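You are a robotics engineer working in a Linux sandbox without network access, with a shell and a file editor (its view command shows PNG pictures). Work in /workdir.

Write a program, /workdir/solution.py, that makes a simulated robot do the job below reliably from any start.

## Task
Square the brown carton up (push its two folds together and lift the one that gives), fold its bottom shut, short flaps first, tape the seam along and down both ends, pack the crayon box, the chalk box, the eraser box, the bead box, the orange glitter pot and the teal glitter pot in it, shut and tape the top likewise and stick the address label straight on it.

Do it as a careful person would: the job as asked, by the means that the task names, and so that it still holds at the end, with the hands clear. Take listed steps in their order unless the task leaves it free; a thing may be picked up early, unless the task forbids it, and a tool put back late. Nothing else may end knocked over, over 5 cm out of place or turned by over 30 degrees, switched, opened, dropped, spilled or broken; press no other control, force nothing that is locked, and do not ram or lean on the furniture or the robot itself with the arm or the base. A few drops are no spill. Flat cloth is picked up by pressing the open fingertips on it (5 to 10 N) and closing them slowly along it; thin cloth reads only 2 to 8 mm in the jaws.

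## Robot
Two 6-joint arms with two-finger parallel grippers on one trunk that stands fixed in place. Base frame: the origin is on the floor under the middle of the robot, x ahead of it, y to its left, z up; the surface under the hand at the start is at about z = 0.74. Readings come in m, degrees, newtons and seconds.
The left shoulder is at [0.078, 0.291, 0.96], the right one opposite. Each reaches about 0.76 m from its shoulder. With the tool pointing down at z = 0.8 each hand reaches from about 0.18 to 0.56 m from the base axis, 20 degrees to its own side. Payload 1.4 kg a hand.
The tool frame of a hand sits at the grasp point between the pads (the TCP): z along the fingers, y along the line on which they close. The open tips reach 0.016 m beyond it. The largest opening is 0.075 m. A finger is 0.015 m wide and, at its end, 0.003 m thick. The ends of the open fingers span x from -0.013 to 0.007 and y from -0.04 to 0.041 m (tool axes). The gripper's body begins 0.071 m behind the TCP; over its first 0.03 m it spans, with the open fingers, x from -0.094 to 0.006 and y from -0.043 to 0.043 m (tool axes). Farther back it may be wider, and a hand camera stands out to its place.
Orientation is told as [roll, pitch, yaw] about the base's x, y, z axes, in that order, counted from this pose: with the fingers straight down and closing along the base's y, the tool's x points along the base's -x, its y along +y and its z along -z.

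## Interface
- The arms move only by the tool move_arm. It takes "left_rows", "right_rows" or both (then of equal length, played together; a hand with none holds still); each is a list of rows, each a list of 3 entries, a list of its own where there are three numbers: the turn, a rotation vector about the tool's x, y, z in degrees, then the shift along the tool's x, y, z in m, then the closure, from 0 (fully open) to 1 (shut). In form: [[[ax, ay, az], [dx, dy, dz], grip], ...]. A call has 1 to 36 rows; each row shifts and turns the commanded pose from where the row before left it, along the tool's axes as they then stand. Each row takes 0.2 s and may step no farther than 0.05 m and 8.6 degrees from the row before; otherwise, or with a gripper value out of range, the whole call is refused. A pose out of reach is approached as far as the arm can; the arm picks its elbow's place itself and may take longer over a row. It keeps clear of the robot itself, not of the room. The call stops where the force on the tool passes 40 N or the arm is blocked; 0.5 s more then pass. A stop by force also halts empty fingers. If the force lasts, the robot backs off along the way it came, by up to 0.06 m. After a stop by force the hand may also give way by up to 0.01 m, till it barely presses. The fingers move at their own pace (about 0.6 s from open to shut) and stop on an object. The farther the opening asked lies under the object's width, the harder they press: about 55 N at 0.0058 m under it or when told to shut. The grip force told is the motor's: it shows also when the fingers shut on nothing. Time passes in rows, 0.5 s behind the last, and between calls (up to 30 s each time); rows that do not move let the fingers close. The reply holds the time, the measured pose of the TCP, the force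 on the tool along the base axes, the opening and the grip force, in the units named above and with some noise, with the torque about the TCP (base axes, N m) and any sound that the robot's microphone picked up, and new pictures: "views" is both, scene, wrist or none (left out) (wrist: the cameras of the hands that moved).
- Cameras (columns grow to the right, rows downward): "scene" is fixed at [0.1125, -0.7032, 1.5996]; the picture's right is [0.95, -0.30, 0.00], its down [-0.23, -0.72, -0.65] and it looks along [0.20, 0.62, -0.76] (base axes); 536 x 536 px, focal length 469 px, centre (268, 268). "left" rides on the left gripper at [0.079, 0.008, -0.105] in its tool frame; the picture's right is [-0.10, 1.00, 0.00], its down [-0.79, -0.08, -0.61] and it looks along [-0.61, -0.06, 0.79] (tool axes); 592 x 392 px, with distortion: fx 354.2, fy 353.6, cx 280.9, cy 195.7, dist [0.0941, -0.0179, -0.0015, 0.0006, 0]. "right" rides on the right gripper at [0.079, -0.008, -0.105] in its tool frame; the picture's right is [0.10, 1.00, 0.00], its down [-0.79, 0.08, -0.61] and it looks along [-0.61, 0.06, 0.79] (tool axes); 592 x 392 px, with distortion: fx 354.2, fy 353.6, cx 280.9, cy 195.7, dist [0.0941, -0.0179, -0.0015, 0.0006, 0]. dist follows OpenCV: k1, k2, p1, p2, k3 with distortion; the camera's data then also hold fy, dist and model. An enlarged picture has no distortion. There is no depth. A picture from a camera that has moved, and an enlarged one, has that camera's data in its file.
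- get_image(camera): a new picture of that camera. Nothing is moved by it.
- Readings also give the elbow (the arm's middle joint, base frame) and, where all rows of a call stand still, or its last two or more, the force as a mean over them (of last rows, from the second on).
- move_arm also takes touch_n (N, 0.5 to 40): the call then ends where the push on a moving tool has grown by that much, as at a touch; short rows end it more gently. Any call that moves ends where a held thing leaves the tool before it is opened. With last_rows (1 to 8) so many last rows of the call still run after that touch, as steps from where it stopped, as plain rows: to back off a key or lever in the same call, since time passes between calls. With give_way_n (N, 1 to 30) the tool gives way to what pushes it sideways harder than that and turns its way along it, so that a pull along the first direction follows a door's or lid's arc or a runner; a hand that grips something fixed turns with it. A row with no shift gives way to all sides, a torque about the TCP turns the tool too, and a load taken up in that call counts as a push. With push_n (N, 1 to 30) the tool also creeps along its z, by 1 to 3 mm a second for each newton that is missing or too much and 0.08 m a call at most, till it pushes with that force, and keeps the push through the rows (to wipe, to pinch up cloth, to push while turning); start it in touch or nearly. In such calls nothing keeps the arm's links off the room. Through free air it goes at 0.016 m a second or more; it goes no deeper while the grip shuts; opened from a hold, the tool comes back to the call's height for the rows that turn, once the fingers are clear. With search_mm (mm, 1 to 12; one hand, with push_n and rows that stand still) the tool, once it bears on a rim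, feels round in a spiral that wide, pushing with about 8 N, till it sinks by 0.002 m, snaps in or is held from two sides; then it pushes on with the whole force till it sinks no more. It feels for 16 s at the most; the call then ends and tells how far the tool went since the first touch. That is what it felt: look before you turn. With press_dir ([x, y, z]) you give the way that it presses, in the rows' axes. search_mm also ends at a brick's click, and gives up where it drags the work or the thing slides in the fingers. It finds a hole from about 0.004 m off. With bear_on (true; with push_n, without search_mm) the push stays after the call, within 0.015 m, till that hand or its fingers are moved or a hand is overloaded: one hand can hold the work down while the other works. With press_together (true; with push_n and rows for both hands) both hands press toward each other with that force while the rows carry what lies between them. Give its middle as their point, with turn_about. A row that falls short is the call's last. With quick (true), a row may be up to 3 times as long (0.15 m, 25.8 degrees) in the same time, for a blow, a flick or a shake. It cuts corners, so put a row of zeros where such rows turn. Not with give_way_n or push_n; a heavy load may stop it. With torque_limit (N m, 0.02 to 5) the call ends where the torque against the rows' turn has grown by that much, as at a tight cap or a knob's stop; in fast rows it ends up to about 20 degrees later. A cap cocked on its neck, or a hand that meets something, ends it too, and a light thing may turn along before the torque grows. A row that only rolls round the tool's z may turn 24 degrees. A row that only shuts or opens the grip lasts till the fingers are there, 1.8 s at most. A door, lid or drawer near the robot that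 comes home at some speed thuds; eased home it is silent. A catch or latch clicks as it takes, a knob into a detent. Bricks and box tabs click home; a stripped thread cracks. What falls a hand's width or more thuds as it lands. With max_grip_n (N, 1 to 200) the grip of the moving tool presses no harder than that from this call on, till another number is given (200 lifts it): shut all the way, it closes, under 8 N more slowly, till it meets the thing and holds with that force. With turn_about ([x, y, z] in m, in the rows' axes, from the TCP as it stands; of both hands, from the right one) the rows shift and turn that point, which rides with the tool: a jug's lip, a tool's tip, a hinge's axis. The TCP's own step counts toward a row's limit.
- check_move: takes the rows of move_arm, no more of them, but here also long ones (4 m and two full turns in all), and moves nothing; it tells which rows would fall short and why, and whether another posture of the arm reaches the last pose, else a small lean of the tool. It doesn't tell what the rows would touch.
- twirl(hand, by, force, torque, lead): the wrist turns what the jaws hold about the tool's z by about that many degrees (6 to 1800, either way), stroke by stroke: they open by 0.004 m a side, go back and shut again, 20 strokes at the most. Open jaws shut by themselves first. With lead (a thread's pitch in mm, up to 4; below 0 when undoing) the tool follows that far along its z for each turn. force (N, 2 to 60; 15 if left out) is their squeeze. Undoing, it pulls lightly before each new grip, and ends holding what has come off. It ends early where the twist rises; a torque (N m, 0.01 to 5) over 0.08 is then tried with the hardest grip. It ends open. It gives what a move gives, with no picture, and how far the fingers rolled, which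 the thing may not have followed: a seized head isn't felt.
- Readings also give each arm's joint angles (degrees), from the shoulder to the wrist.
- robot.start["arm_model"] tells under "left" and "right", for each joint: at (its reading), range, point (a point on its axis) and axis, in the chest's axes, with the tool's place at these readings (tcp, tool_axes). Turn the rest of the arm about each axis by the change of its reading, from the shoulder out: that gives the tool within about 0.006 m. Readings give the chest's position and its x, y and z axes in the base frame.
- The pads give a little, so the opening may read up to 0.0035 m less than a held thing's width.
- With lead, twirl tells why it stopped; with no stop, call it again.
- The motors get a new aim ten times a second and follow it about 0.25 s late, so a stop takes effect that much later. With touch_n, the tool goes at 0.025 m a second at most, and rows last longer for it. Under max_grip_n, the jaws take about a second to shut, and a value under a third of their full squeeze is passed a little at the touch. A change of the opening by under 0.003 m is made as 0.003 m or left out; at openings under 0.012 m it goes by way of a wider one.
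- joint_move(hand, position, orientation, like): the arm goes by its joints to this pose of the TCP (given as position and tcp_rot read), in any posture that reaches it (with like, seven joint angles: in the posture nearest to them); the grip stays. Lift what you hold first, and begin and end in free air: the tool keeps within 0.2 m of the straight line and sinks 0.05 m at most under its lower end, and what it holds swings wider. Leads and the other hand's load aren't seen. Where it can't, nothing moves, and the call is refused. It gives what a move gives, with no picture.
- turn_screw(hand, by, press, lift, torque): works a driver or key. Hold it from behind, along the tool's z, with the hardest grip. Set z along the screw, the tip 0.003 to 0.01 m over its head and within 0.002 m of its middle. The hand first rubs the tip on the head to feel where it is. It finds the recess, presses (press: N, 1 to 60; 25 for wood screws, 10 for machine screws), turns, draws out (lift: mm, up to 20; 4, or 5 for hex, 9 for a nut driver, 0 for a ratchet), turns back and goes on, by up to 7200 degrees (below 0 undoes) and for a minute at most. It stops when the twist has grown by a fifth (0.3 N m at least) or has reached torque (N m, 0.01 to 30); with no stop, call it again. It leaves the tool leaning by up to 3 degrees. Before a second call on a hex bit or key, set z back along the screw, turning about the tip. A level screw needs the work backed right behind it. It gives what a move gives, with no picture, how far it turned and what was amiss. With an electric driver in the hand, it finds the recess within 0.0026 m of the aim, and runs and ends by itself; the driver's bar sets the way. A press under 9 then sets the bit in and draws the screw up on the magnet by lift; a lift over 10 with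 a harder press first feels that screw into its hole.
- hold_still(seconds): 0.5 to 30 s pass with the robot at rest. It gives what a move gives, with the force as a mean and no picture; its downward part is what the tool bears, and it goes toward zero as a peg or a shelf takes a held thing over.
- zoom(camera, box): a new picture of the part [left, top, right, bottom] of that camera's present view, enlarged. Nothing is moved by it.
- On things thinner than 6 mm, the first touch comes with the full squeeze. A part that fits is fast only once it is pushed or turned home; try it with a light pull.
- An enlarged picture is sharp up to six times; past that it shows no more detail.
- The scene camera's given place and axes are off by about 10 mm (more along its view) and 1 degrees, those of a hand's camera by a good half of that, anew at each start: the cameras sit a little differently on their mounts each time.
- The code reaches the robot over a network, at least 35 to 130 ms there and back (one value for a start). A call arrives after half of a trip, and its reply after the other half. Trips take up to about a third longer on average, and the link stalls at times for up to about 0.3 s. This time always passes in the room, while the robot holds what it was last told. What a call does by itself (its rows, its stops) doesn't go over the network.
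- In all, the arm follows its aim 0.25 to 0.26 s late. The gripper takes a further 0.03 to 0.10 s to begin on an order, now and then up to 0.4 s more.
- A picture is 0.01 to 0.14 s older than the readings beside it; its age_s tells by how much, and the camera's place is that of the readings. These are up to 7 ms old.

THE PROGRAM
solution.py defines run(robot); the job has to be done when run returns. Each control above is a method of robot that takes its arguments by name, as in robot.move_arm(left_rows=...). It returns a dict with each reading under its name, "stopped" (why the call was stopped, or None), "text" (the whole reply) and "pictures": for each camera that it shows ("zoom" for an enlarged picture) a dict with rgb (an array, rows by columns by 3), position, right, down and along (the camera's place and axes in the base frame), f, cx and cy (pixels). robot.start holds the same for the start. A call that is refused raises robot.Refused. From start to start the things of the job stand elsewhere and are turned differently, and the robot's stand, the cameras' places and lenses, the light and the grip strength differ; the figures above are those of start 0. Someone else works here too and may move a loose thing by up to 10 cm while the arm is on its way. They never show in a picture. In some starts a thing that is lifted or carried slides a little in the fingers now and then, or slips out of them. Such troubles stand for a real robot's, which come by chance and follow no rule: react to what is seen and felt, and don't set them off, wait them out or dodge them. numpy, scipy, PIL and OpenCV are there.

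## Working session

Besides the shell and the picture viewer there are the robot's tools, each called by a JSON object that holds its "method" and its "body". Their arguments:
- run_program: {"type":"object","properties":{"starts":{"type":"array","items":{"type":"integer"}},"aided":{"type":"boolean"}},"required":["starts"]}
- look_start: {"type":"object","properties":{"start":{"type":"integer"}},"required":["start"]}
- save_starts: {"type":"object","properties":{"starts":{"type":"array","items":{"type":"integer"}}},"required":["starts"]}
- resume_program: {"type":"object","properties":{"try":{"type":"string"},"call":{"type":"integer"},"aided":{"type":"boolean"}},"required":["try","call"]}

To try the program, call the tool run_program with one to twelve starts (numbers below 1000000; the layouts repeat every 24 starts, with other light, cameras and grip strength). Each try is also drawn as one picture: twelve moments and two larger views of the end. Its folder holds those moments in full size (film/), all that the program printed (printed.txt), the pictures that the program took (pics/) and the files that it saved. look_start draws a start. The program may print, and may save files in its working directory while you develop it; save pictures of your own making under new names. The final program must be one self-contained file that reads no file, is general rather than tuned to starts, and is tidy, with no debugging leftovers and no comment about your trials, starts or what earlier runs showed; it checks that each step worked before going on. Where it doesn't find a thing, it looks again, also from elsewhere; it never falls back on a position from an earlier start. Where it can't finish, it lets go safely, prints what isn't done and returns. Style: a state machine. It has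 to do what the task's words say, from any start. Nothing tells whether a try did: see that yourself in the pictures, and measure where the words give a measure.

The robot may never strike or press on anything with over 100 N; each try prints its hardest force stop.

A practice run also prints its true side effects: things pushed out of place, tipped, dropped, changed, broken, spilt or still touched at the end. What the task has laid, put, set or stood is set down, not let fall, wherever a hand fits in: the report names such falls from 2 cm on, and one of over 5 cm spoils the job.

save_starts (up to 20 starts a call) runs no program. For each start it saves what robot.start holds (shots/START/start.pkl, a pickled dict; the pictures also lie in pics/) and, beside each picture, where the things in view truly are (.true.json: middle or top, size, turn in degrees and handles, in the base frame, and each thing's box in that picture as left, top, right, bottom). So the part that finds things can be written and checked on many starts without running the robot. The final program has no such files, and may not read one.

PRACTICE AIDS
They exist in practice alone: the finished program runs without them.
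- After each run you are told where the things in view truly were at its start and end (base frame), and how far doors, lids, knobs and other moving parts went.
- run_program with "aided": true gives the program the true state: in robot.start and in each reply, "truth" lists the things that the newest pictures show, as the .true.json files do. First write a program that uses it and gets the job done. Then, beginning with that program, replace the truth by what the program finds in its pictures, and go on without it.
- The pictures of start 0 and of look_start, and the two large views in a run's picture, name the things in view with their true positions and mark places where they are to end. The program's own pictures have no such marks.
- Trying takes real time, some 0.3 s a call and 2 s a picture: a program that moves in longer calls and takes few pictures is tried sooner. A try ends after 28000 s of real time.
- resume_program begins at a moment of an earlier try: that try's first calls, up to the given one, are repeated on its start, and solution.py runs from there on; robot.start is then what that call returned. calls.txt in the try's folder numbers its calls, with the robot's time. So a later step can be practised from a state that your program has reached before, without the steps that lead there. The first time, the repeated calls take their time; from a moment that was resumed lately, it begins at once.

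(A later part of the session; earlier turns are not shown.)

View /workdir/tmp/ends.png

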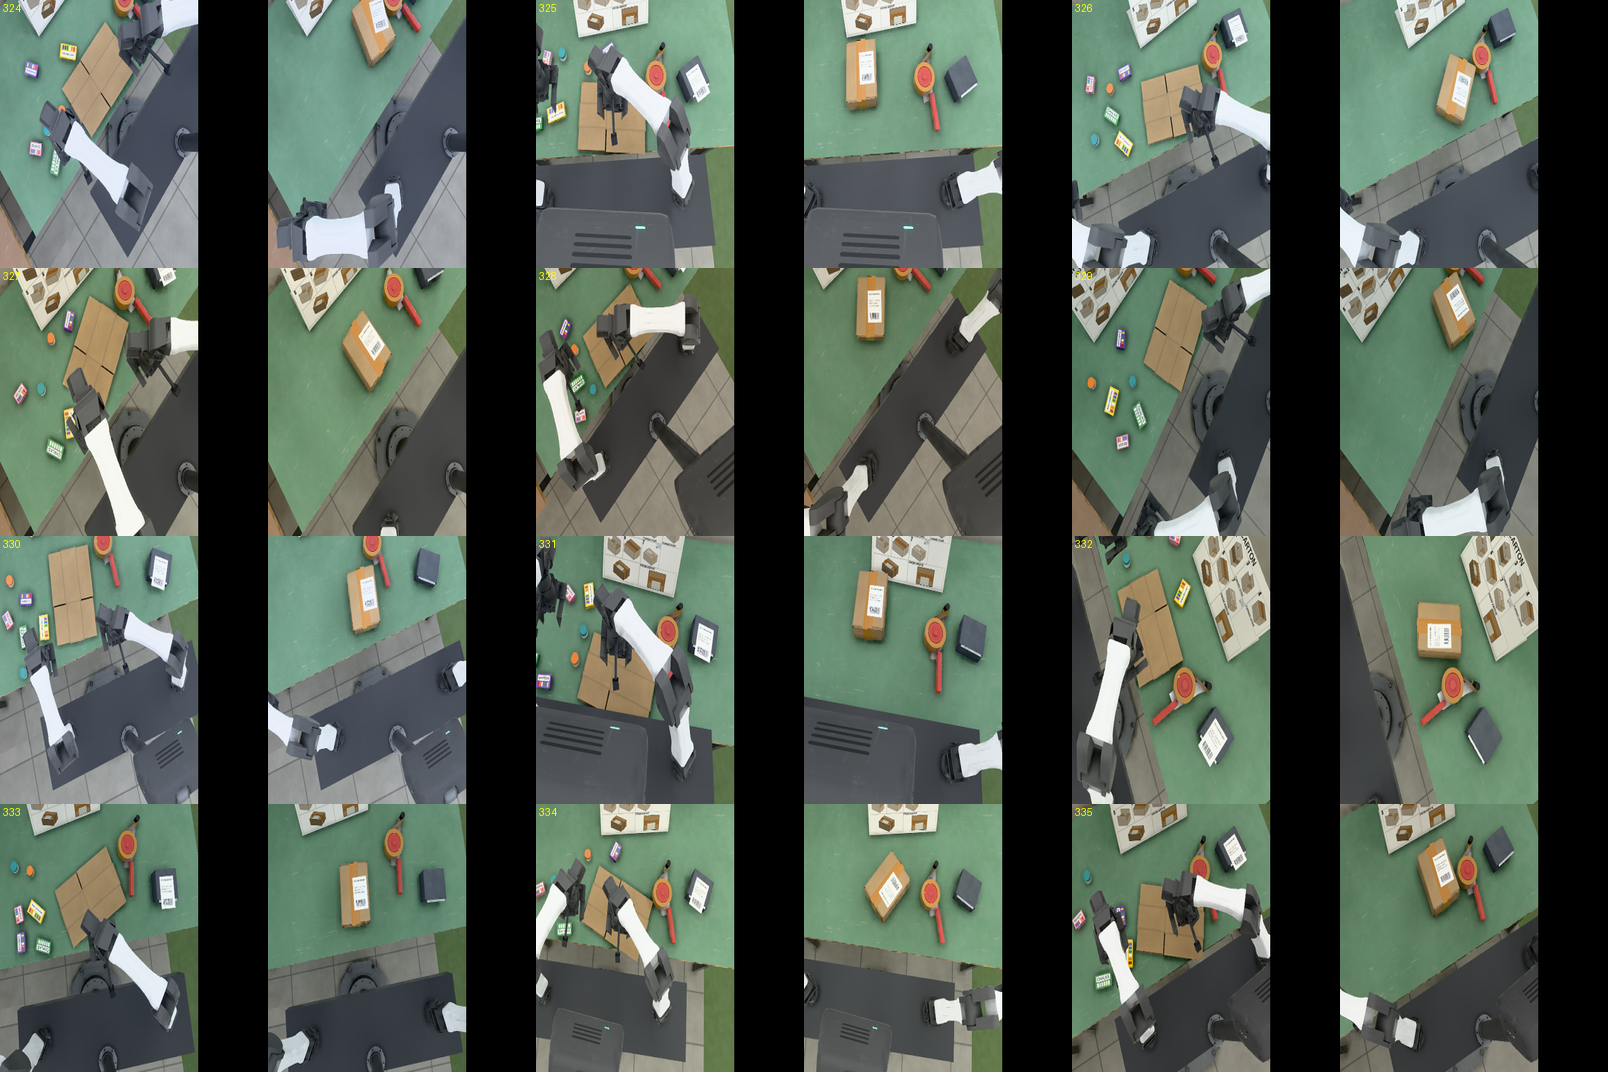

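```bash
cd /workdir && p=runs/168_start324/pics; python3 dev/mont.py tmp/m.png 3 1 $p/952_zoom.png $p/954_zoom.png $p/970_zoom.png; tail -62 runs/168_start324/calls.txt | head -42 | tr '\n' ';'; echo; ls runs/168_start331/pics | grep png | tr '\n' ' '
```

```text
867 1736.2 s move_arm;868 1736.3 s zoom;869 1738.7 s zoom;870 1744.0 s move_arm;871 1745.0 s move_arm;872 1746.0 s move_arm;873 1746.9 s move_arm;874 1749.3 s move_arm;875 1755.1 s move_arm;876 1756.1 s move_arm;877 1757.2 s move_arm;878 1758.1 s move_arm;879 1759.9 s move_arm;880 1762.7 s move_arm;881 1763.9 s move_arm;882 1767.0 s move_arm;883 1770.0 s move_arm;884 1771.3 s move_arm;885 1774.5 s move_arm;886 1777.2 s move_arm;887 1778.4 s move_arm;888 1780.8 s move_arm;889 1785.0 s move_arm;890 1791.2 s move_arm;891 1791.3 s zoom;892 1793.6 s zoom;893 1793.7 s zoom;894 1801.8 s move_arm;895 1802.7 s move_arm;896 1803.7 s move_arm;897 1804.7 s move_arm;898 1810.0 s move_arm;899 1811.0 s move_arm;900 1812.0 s move_arm;901 1812.9 s move_arm;902 1814.3 s move_arm;903 1815.7 s move_arm;904 1816.4 s move_arm;905 1817.4 s move_arm;906 1818.4 s move_arm;907 1820.2 s move_arm;908 1820.2 s zoom;
000_left.png 000_right.png 000_scene.png 007_zoom.png 008_zoom.png 009_zoom.png 010_zoom.png 011_zoom.png 012_zoom.png 013_zoom.png 014_zoom.png 015_zoom.png 019_left.png 022_left.png 026_left.png 029_left.png 033_left.png 036_left.png 040_left.png 044_left.png 047_left.png 051_left.png 054_left.png 060_right.png 063_right.png 067_right.png 071_right.png 074_right.png 078_right.png 081_right.png 085_right.png 088_right.png 092_right.png 096_right.png 099_zoom.png 1001_right.png 100_zoom.png 101_zoom.png 1023_zoom.png 1025_zoom.png 1027_right.png 102_zoom.png 103_zoom.png 1042_zoom.png 104_zoom.png 1053_zoom.png 1054_zoom.png 105_zoom.png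 1077_zoom.png 1078_zoom.png 1079_zoom.png 1084_right.png 108_right.png 1100_right.png 126_right.png 130_left.png 131_zoom.png 137_left.png 138_zoom.png 168_left.png 169_zoom.png 173_left.png 174_zoom.png 197_left.png 198_zoom.png 201_left.png 202_zoom.png 221_zoom.png 244_zoom.png 247_zoom.png 262_zoom.png 272_zoom.png 288_zoom.png 302_zoom.png 315_left.png 316_zoom.png 331_left.png 332_zoom.png 338_left.png 339_zoom.png 353_left.png 354_zoom.png 360_left.png 361_zoom.png 370_right.png 379_zoom.png 431_right.png 440_zoom.png 441_zoom.png 442_zoom.png 443_zoom.png 446_right.png 448_zoom.png 452_right.png 456_left.png 458_zoom.png 459_zoom.png 463_left.png 467_right.png 469_zoom.png 472_right.png 476_left.png 489_zoom.png 494_left.png 495_zoom.png 500_right.png 509_zoom.png 562_right.png 566_zoom.png 567_zoom.png 570_left.png 574_right.png 576_zoom.png 580_left.png 584_right.png 613_zoom.png 616_left.png 620_right.png 634_zoom.png 637_left.png 641_right.png 644_left.png 645_zoom.png 648_zoom.png 649_zoom.png 650_zoom.png 651_zoom.png 653_left.png 654_zoom.png 657_left.png 658_zoom.png 682_left.png 683_zoom.png 686_left.png 687_zoom.png 690_left.png 691_zoom.png 713_left.png 715_zoom.png 717_left.png 718_zoom.png 722_left.png 723_zoom.png 746_left.png 748_zoom.png 750_left.png 751_zoom.png 755_left.png 756_zoom.png 781_left.png 783_zoom.png 785_left.png 786_zoom.png 791_left.png 792_zoom.png 817_left.png 819_zoom.png 821_left.png 822_zoom.png 825_left.png 826_zoom.png 852_left.png 854_zoom.png 861_zoom.png 874_left.png 875_zoom.png 888_left.png 889_zoom.png 894_left.png 895_zoom.png 908_left.png 909_zoom.png 915_left.png 916_zoom.png 924_right.png 933_zoom.png 985_right.png 989_zoom.png 990_zoom.png 993_left.png 997_right.png 999_zoom.png 
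```

View /workdir/tmp/m.png

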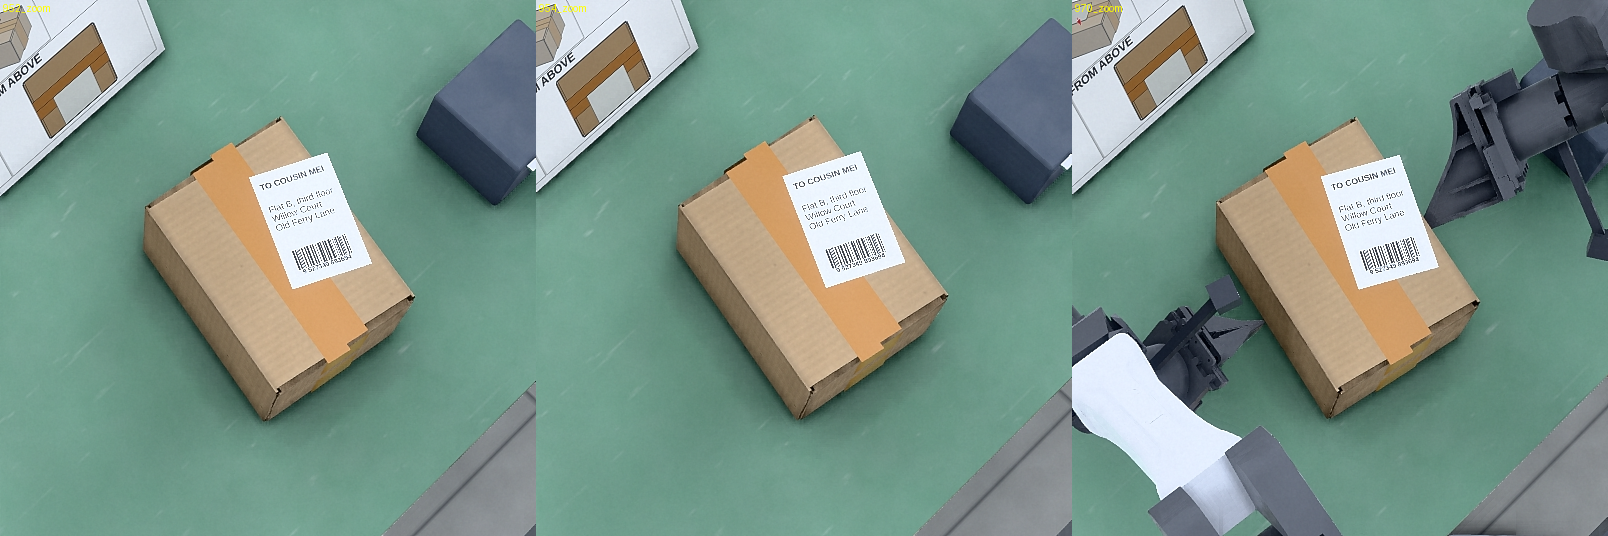

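View /workdir/runs/168_start331/film.png

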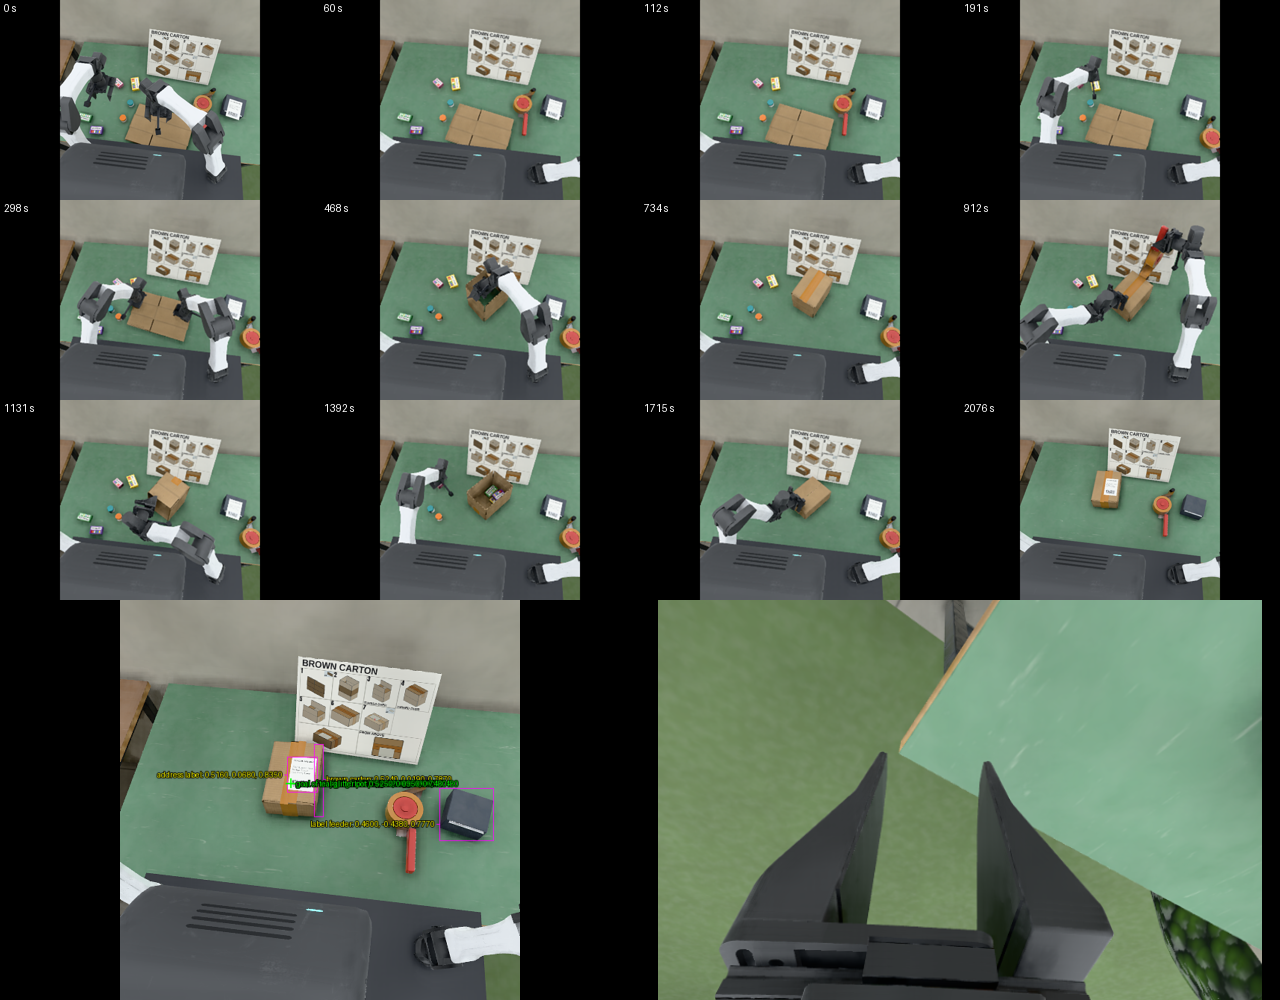

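```bash
cd /workdir && p=runs/168_start324/pics; q=runs/168_start331/pics; python3 dev/mont.py tmp/m.png 3 1 $p/900_zoom.png $p/916_zoom.png $p/929_zoom.png $q/567_zoom.png $q/570_left.png $q/574_right.png; sed -n 846,872p runs/168_start324/calls.txt | tr '\n' ';'
```

```text
846 1683.8 s move_arm;847 1684.9 s move_arm;848 1685.9 s move_arm;849 1686.9 s move_arm;850 1687.9 s move_arm;851 1694.4 s move_arm;852 1698.4 s move_arm;853 1705.0 s move_arm;854 1706.2 s move_arm;855 1708.3 s move_arm;856 1708.4 s zoom;857 1710.0 s move_arm;858 1714.9 s move_arm;859 1715.8 s move_arm;860 1716.8 s move_arm;861 1717.8 s move_arm;862 1719.9 s move_arm;863 1721.1 s move_arm;864 1723.1 s move_arm;865 1725.3 s move_arm;866 1729.9 s move_arm;867 1736.2 s move_arm;868 1736.3 s zoom;869 1738.7 s zoom;870 1744.0 s move_arm;871 1745.0 s move_arm;872 1746.0 s move_arm;
```

View /workdir/tmp/m.png

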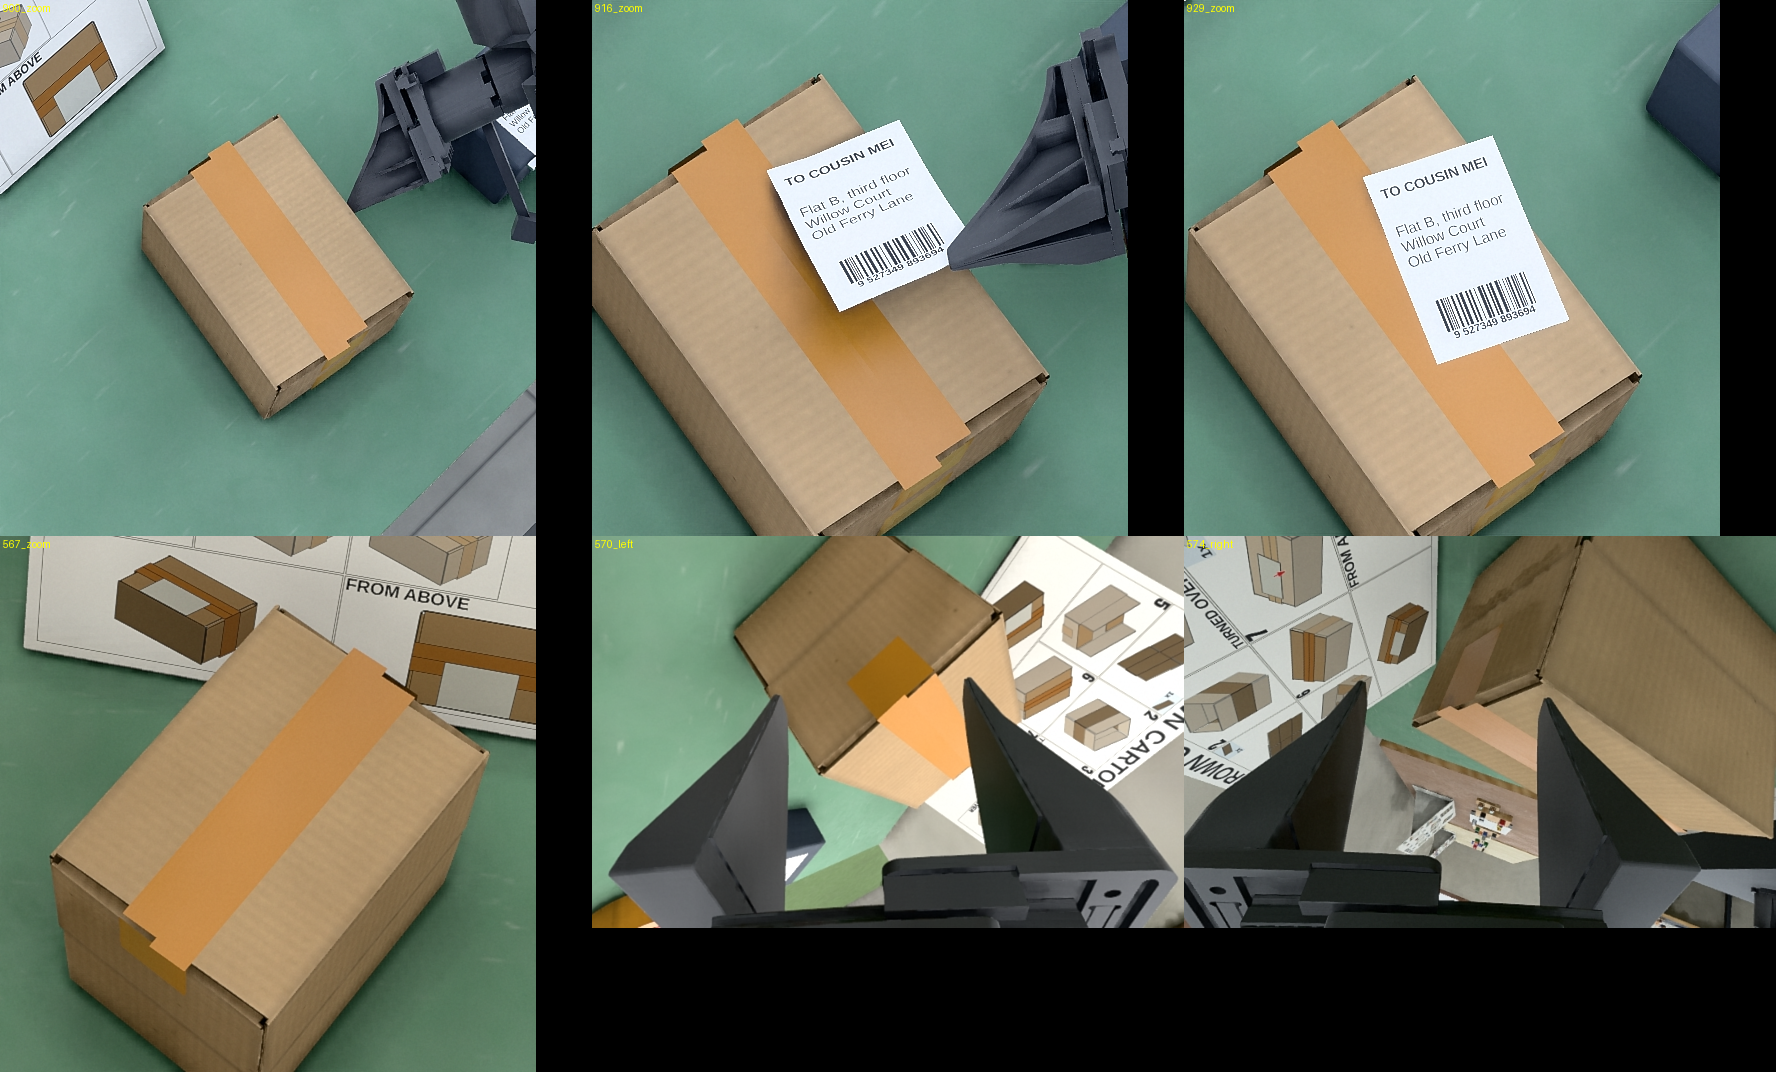

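```bash
cd /workdir && cat src/*.py > tmp/lib.py && cat runs/168_start324/pics/916_zoom.json | head -c 600; echo; grep -n "class Camera" -A16 src/c_cam.py; cd dev && cat > o_lab.py <<'E'
exec(open('off.py').read())
from PIL import Image
def cam(n):
    p='/workdir/runs/168_start324/pics/'+n; d=json.load(open(p+'.json')); d['rgb']=np.array(Image.open(p+'.png').convert('RGB')); c=Camera(d)
    c.rgb=c.rgb*colour_gains(c,TABLE_MIDDLE).astype(np.float32); return c
C=locate_carton([cam('900_zoom')],standing(.51,-.04,-18,upper=SHUT,lower=SHUT),.02,8,bend=(0,)*4).found; print(C.pose.p,C.pose.yaw)
b=fake_body(); b.things['carton']=C
L=Labelling(b,level(.425,-.325,TABLE,0).shifted(ON_FEEDER),C)
place=L.place
sheet = brick((-LABEL[0], -LABEL[1] / 2, 0), (0, LABEL[1] / 2, 0), Pose(LABEL[0] / 2 * X, rot(Y, LAYING[2])))
fit = locate([cam('916_zoom')], Look([(tint(is_white, -.6), [sheet])], (0, 180)), place, .012)
print(ints(1000*place.local(fit.found.p)), wrap(fit.found.yaw-place.yaw), fit[1:])
full=place@fit.found.inverse()@place
for part in (0,.25,.5,.75,1):
    L.aim=place.toward(full,part); print(part, b.right.room(L.pose(LAYING[0], .012)), b.right.room(L.pose(LAYING[1], .012)), b.right.room(L.pose(LAYING[-1])), ints(b.right.angles(L.pose(LAYING[-1]))))
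E
python3 o_lab.py; cd ..; grep -a -h -E "^   #[0-9]+ label \(|^  label \(" runs/1[45]*/log.txt | cut -c1-80 | awk '/^  label/{print l; l=$0; n=0; next} n<1{l=l" => "$3" "$4; n++}' | tail -32
```

```text
{"position": [0.2997, 0.3546, 1.8052], "right": [-0.6995, -0.7146, 0.0], "down": [-0.7029, 0.688, -0.1805], "along": [0.129, -0.1263, -0.9836], "f": 1923.2, "cx": -43.9, "cy": 755.7, "age_s": 0.099}
8:class Camera:
9-    """A picture with the pose and the lens of the camera that took it."""
10-
11-    def __init__(self, picture):
12-        self.rgb = np.asarray(picture["rgb"], np.float32)
13-        turn = np.column_stack([picture["right"], picture["down"], picture["along"]])
14-        self.pose = Pose(np.array(picture["position"], float), Rotation.from_matrix(turn).as_matrix())
15-        self.f = vec(picture["f"], picture.get("fy", picture["f"]))
16-        self.c = vec(picture["cx"], picture["cy"]) - 0.5
17-        self.dist = np.array(picture.get("dist", np.zeros(5)), float)
18-        self.clear = np.ones(self.rgb.shape[:2], np.uint8)
19-
20-    def placed(self, pose):
21-        other = object.__new__(Camera)
22-        other.__dict__.update(self.__dict__, pose=pose)
23-        return other
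24-
[ 0.503 -0.047  0.788] -10.367999532606445
  label (28,1) (503,-47) -10 (60, 1) (30, 20) (0, 40, 0)
(11,-10,0) -17.000430607196733 (np.float64(0.9209384858044164), np.float32(1.4898537), np.float64(1.0))
0 12.435298880929068 12.032778981326388 11.311919016461715 (8,39,140,-64,45,107)
0.25 16.106151451449946 15.779299434689989 15.189685309353607 (7,39,137,-58,40,103)
0.5 20.320035388378074 20.094542769276742 19.68306190356165 (6,39,134,-52,35,98)
0.75 18.624460282107414 18.682909638661727 18.794224751269283 (5,39,130,-44,31,93)
1 15.169415744206432 15.117926019082532 15.029383320819598 (4,40,126,-35,27,87)
  label (73) (470,-50) -37 (20, -1) (70, 0) (0, 30, 0)
  label (254,86,14) (420,100) 18 (20, 1) (30, 10) (0, 30, 0)
  label (15,15,1) (459,105) 10 (20, 1) (30, 10) (0, 20, 0) => (0,-2,0) -0.7
  label (194,83,37) (510,30) 0 (20, 1) (30, 10) (0, 20, 0)
  label (17,17,1) (499,21) 4 (30, 1) (30, 10) (0, 30, 0) => (4,2,0) -1.1
  label (193,89,37) (510,100) -18 (50, 1) (40, 20) (0, 20, 0)
  label (41,41,1) (527,93) -19 (50, 1) (40, 30) (0, 20, 0) => (6,1,0) -0.1
  label (135,85,37) (510,30) 18 (0, 1) (30, 0) (0, 30, 0)
  label (21,21,1) (490,23) 11 (0, 1) (30, 0) (0, 20, 0) => (2,-4,0) -0.8
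  label (190,93,37) (510,-40) 0 (30, 1) (30, 20) (0, 40, 0)
  label (40,40,1) (492,-43) -3 (30, 1) (30, 20) (0, 40, 5) => (6,-2,0) -4.9
  label (205,80,37) (510,30) 0 (30, 1) (30, 10) (0, 30, 0)
  label (11,11,1) (507,25) 4 (30, 1) (30, 10) (0, 30, 0) => (5,-3,0) -0.6
  label (141,74,37) (420,-40) 0 (-20, -1) (30, 10) (0, 30, 0)
  label (11,11,1) (420,-44) 6 (-20, -1) (30, 10) (0, 30, 0) => (3,-3,0) -0.5
  label (26,26,1) (485,-53) -42 (-40, 1) (40, 10) (180, 40, 0) => (0,-2,0) 0.5
  label (52,52,1) (479,-61) -36 (-40, 1) (40, 0) (180, 40, 0) => (1,0,0) 0.9
  label (171,79,37) (510,-40) 0 (50, 1) (20, 20) (0, 30, 0)
  label (12,12,1) (513,-41) -3 (50, 1) (30, 10) (0, 30, 0) => (-1,3,0) 1.9
  label (49,49,1) (471,-54) -33 (-50, 1) (40, 20) (180, 40, 0) => (1,-4,0) 0.8
  label (311,204,36) (510,-40) -18 (80, 1) (0, 38) (0, 30, 5)
  label (181,181,36) (484,-39) -17 (80, 1) (0, 38) (0, 30, 5) => (-5,-2,0) 2.7
  label (72,72,25) (472,-66) -29 (-50, 1) (40, 30) (180, 40, 5) => (3,-1,0) 5.4
  label (68,68,1) (467,-50) -36 (40, -1) (10, 38) (0, 30, 0) => (0,0,0) 0.3
  label (29,29,1) (479,-48) -40 (20, -1) (40, 0) (0, 30, 0) => (6,-4,0) -0.8
  label (117,117,37) (476,-51) -39 (-70, 1) (0, 20) (180, 40, 0) => (4,5,0) -0.2
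  label (104,83,37) (510,-40) 18 (-10, 1) (30, 0) (0, 30, 0)
  label (26,26,1) (487,-46) 2 (20, 1) (30, 10) (0, 40, 0) => (1,-1,0) 0.2
  label (15,15,1) (466,-49) -37 (-40, 1) (30, 10) (180, 40, 0) => (6,2,0) 2.1
  label (13,13,1) (467,-51) -40 (-40, 1) (30, 0) (180, 40, 0) => (1,-2,0) 1.2
  label (46,46,1) (470,-44) -40 (-50, 1) (40, 30) (180, 40, 0) => (-4,-5,0) 3.2
  label (141,76,25) (465,-40) 0 (-20, -1) (30, 10) (0, 30, 0)
```

```bash
cd /workdir && cat > tmp/e.py <<'E'
exec(open('dev/ed.py').read())
between('g6_label', '    def correct(self', '    def stick(self', '''    def correct(self, seen):
        """Lift it off again and lay it so that what is seen comes to its place, or toward it; tell whether the arm can."""
        lifted, before = self.pose(LAYING[1], .012), self.aim
        for part in (1, .75, .5):
            self.aim = before.toward(self.place @ seen.inverse() @ before, part)
            if near(self.aim, self.place, .06, 32) and self.body.right.room(self.pose(LAYING[0], .012), self.pose(LAYING[-1])) > 0:
                self.body.move(right=lifted, speed=.04)
                self.lower()
                return True
        self.aim = before
        return False

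''')
E
python3 tmp/e.py; for d in $(ls -d runs/15[5-9]_* runs/16[0-3]_*); do f=$(ls $d/ck_*_stick_label.pkl 2>/dev/null | head -1); [ -n "$f" ] && echo $d $(ls $d/ck_*[0-9]_label.pkl | tail -1 | xargs basename) $(grep -a "^  label (" $d/log.txt | tail -1); done
```

```text
runs/157_start240 ck_0937_label.pkl label (15,15,1) (459,105) 10 (20, 1) (30, 10) (0, 20, 0)
runs/157_start245 ck_0980_label.pkl label (17,17,1) (499,21) 4 (30, 1) (30, 10) (0, 30, 0)
runs/157_start246 ck_0881_label.pkl label (41,41,1) (527,93) -19 (50, 1) (40, 30) (0, 20, 0)
runs/157_start247 ck_0927_label.pkl label (21,21,1) (490,23) 11 (0, 1) (30, 0) (0, 20, 0)
runs/157_start252 ck_1010_label.pkl label (40,40,1) (492,-43) -3 (30, 1) (30, 20) (0, 40, 5)
runs/157_start255 ck_0885_label.pkl label (11,11,1) (507,25) 4 (30, 1) (30, 10) (0, 30, 0)
runs/157_start258 ck_0883_label.pkl label (11,11,1) (420,-44) 6 (-20, -1) (30, 10) (0, 30, 0)
runs/157_start260 ck_0814_label.pkl label (26,26,1) (485,-53) -42 (-40, 1) (40, 10) (180, 40, 0)
runs/157_start262 ck_1055_label.pkl label (52,52,1) (479,-61) -36 (-40, 1) (40, 0) (180, 40, 0)
runs/157_start263 ck_0894_label.pkl label (12,12,1) (513,-41) -3 (50, 1) (30, 10) (0, 30, 0)
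runs/158_start265 ck_0902_label.pkl label (49,49,1) (471,-54) -33 (-50, 1) (40, 20) (180, 40, 0)
runs/158_start266 ck_0879_label.pkl label (181,181,36) (484,-39) -17 (80, 1) (0, 38) (0, 30, 5)
runs/158_start267 ck_0866_label.pkl label (72,72,25) (472,-66) -29 (-50, 1) (40, 30) (180, 40, 5)
runs/158_start268 ck_0990_label.pkl label (68,68,1) (467,-50) -36 (40, -1) (10, 38) (0, 30, 0)
runs/158_start272 ck_0805_label.pkl label (29,29,1) (479,-48) -40 (20, -1) (40, 0) (0, 30, 0)
runs/158_start273 ck_1043_label.pkl label (117,117,37) (476,-51) -39 (-70, 1) (0, 20) (180, 40, 0)
runs/158_start274 ck_0887_label.pkl label (26,26,1) (487,-46) 2 (20, 1) (30, 10) (0, 40, 0)
runs/158_start275 ck_0961_label.pkl label (15,15,1) (466,-49) -37 (-40, 1) (30, 10) (180, 40, 0)
runs/158_start278 ck_0830_label.pkl label (13,13,1) (467,-51) -40 (-40, 1) (30, 0) (180, 40, 0)
runs/158_start281 ck_0873_label.pkl label (46,46,1) (470,-44) -40 (-50, 1) (40, 30) (180, 40, 0)
runs/158_start282 ck_0874_label.pkl label (11,11,1) (490,-41) 0 (-20, -1) (30, 10) (0, 30, 0)
```

```bash
cd /workdir && cat > dev/y8.py <<'E'
SNAPS = False
def experiment(job, body):
    askew = 14 if SPY.calls > 1000 else -17
    init = Labelling.__init__
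    def skewed(self, body, label, carton, elsewhere=()):
        init(self, body, label, carton)
        about = self.way[1] @ TIP
        self.way = [pose.turned(rot(Z, askew), about) for pose in self.way]
    Labelling.__init__ = skewed
    drive(job, ('return_gun',), 3)
E
bash dev/b.sh dev/y8.py 157_start252/1010 158_start275/961
```

```text
resume: runs/157_start252/ck_1010_label.pkl at 1832.9
resume: runs/158_start275/ck_0961_label.pkl at 1697.3
```

{"method": "resume_program", "body": {"try": "157_start252", "call": 1010, "aided": true}}

```text
start 252: the program ran to its end; ended at 1954 s after 61 calls; force stops 1, the hardest at 40 N; side effects: none; picture: runs/169_start252/film.png
truly, at the start (base frame, m): brown carton middle [0.397, 0.204, 0.742], turned -90.0 degrees; crayon box middle [0.587, 0.189, 0.75], turned 38.0 degrees; brown carton inside top [0.357, 0.204, 0.818], turned -90.0 degrees; chalk box middle [0.353, 0.5, 0.752], turned 122.0 degrees; eraser box middle [0.683, 0.383, 0.754], turned 34.0 degrees; bead box middle [0.46, 0.548, 0.755], turned -141.0 degrees; orange glitter pot middle [0.454, 0.361, 0.761], turned 73.0 degrees; teal glitter pot middle [0.462, 0.461, 0.761], turned 142.0 degrees; address label middle [0.425, -0.325, 0.815], turned -90.0 degrees; brown carton back bottom flap middle [0.314, 0.054, 0.751], turned to 0.0 degrees (shut 90.0, open 0.0); brown carton left bottom flap middle [0.317, 0.234, 0.748], turned to 0.0 degrees (shut 90.0, open 0.0); brown carton back wall middle [0.398, 0.054, 0.751], turned to 178.0 degrees (shut 90.0, open 0.0); brown carton left wall middle [0.397, 0.234, 0.748], turned to 2.0 degrees (shut 90.0, open 0.0); brown carton front bottom flap middle [0.313, 0.204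, 0.742], turned to 0.0 degrees (shut 90.0, open 0.0); brown carton left top flap middle [0.476, 0.235, 0.748], turned to 0.0 degrees (shut 90.0, open 0.0); brown carton back top flap middle [0.482, 0.055, 0.751], turned to 0.0 degrees (shut 90.0, open 0.0)
truly, at the end (base frame, m): brown carton middle [0.489, -0.119, 0.787], turned 176.0 degrees; crayon box middle [0.54, -0.071, 0.757], turned 1.0 degrees; brown carton inside top [0.495, -0.042, 0.748], turned 176.0 degrees; chalk box middle [0.546, -0.01, 0.759], turned 177.0 degrees; eraser box middle [0.55, -0.076, 0.781], turned -13.0 degrees; bead box middle [0.553, -0.017, 0.786], turned -176.0 degrees; orange glitter pot middle [0.412, -0.065, 0.768], turned 69.0 degrees; teal glitter pot middle [0.42, -0.003, 0.768], turned 124.0 degrees; address label middle [0.486, -0.074, 0.835], turned -95.0 degrees; red tape gun middle [0.302, -0.533, 0.769], turned 45.0 degrees
truly, parts that move: brown carton back bottom flap turns from 90 (shut) to 0 (open) degrees: 0 at the start, -5.1 to 90.3 on the way, 90 at the end; brown carton left bottom flap turns from 90 (shut) to 0 (open) degrees: 0 at the start, 0 to 106.4 on the way, 89.7 at the end; brown carton back wall turns from 90 (shut) to 0 (open) degrees: 178 at the start, 52.1 to 178 on the way, 92.5 at the end; brown carton left wall turns from 90 (shut) to 0 (open) degrees: 2 at the start, 2 to 127.9 on the way, 87.5 at the end; brown carton front bottom flap turns from 90 (shut) to 0 (open) degrees: 0 at the start, -1.5 to 90.3 on the way, 90 at the end; brown carton left top flap turns from 90 (shut) to 0 (open) degrees: 0 at the start, -2.2 to 106.1 on the way, 89.9 at the end; brown carton back top flap turns from 90 (shut) to 0 (open) degrees: 0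 at the start, -0.2 to 90.3 on the way, 90.2 at the end; brown carton front top flap turns from 90 (shut) to 0 (open) degrees: 0 at the start, -1.6 to 90.3 on the way, 90.1 at the end
state return_gun todo 1
```

```bash
cd /workdir; grep -a -E "label|TROUBLE|!!" runs/169_start252/log.txt | cut -c1-170
```

```text
== label #1010 t1833 wall 0
  label (40,1) (492,-43) -3 (30, 1) (30, 20) (0, 40, 5)
    label taken (-7,-2,85) yaw -0.1 tilt 30
== stick_label #1020 t1854 wall 34
    label laid (19,-12,29) yaw -12.0 tilt 30
   #1029 label (8,-11,0) -13.7 o0.96 c1.52 s0.95
   #1036 label (-3,0,0) -0.2 o0.96 c1.48 s0.95
== smooth_label #1045 t1900 wall 140
   #1047 label (-3,-5,0) -0.9 o0.98 c1.64 s1.00
   #1070 label (-4,-4,0) -1.5 o0.96 c1.62 s1.00
    label smoothed (-1,-3,-2) yaw -1.4 tilt 0
```

```bash
cd /workdir; grep -a -c '!!.*force' runs/169_start252/log.txt; grep -a -E '!!.*force|TROUBLE' runs/157_start252/log.txt | cut -c1-230; python3 dev/strip.py; python3 dev/lint.py solution.py; diff solution.py old/clean_168.py; cp solution.py old/clean_170.py; rm -rf src_170; cp -r src src_170; grep -n -i -E "\btrial|\bstart [0-9]|\brun [0-9]|debug|earlier run|practice" solution.py
```

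```text
0
TROUBLE pack the crayon box has slipped @pack:3258>put_in:2213
  #630 t1142 move_arm !! stopped in row 4 (left hand): the force on the tool passed its limit at 40 N (the readings are from after the stop); the commanded pose is now the measured one stopped in row 4 (left hand): the force on th
TROUBLE centre stopped in row 4 (left hand): the force on the tool passed its limit at 40 N (the readings are from  @centre:3235>slide_carton:3229>slide:1358>move:723>play:674
TROUBLE pack stopped in row 1 (left hand): the held thing left the tool; the commanded pose is now the measured o @pack:3258>put_in:2205>travel:945>follow:962>play:674
LEFT 1476 the jaws (parts -1 to 0 of the way); only then do they shut."""
3399 lines; longest 149
unused local board_at_slit outer
undefined set()
2367c2367
<         """Lift it off again and lay it so that what is seen comes to its place, or toward it; tell whether the arm can."""
---
>         """Lift it off again and lay it so that what is seen comes to its place; tell whether the arm can."""
2369,2376c2369,2375
<         for part in (1, .75, .5):
<             self.aim = before.toward(self.place @ seen.inverse() @ before, part)
<             if near(self.aim, self.place, .06, 32) and self.body.right.room(self.pose(LAYING[0], .012), self.pose(LAYING[-1])) > 0:
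<                 self.body.move(right=lifted, speed=.04)
<                 self.lower()
<                 return True
<         self.aim = before
<         return False
---
>         self.aim = self.place @ seen.inverse() @ before
>         if not near(self.aim, self.place, .04, 16) or self.body.right.room(self.pose(LAYING[0], .012), self.pose(LAYING[-1])) < 0:
>             self.aim = before
>             return False
>         self.body.move(right=lifted, speed=.04)
>         self.lower()
>         return True
```

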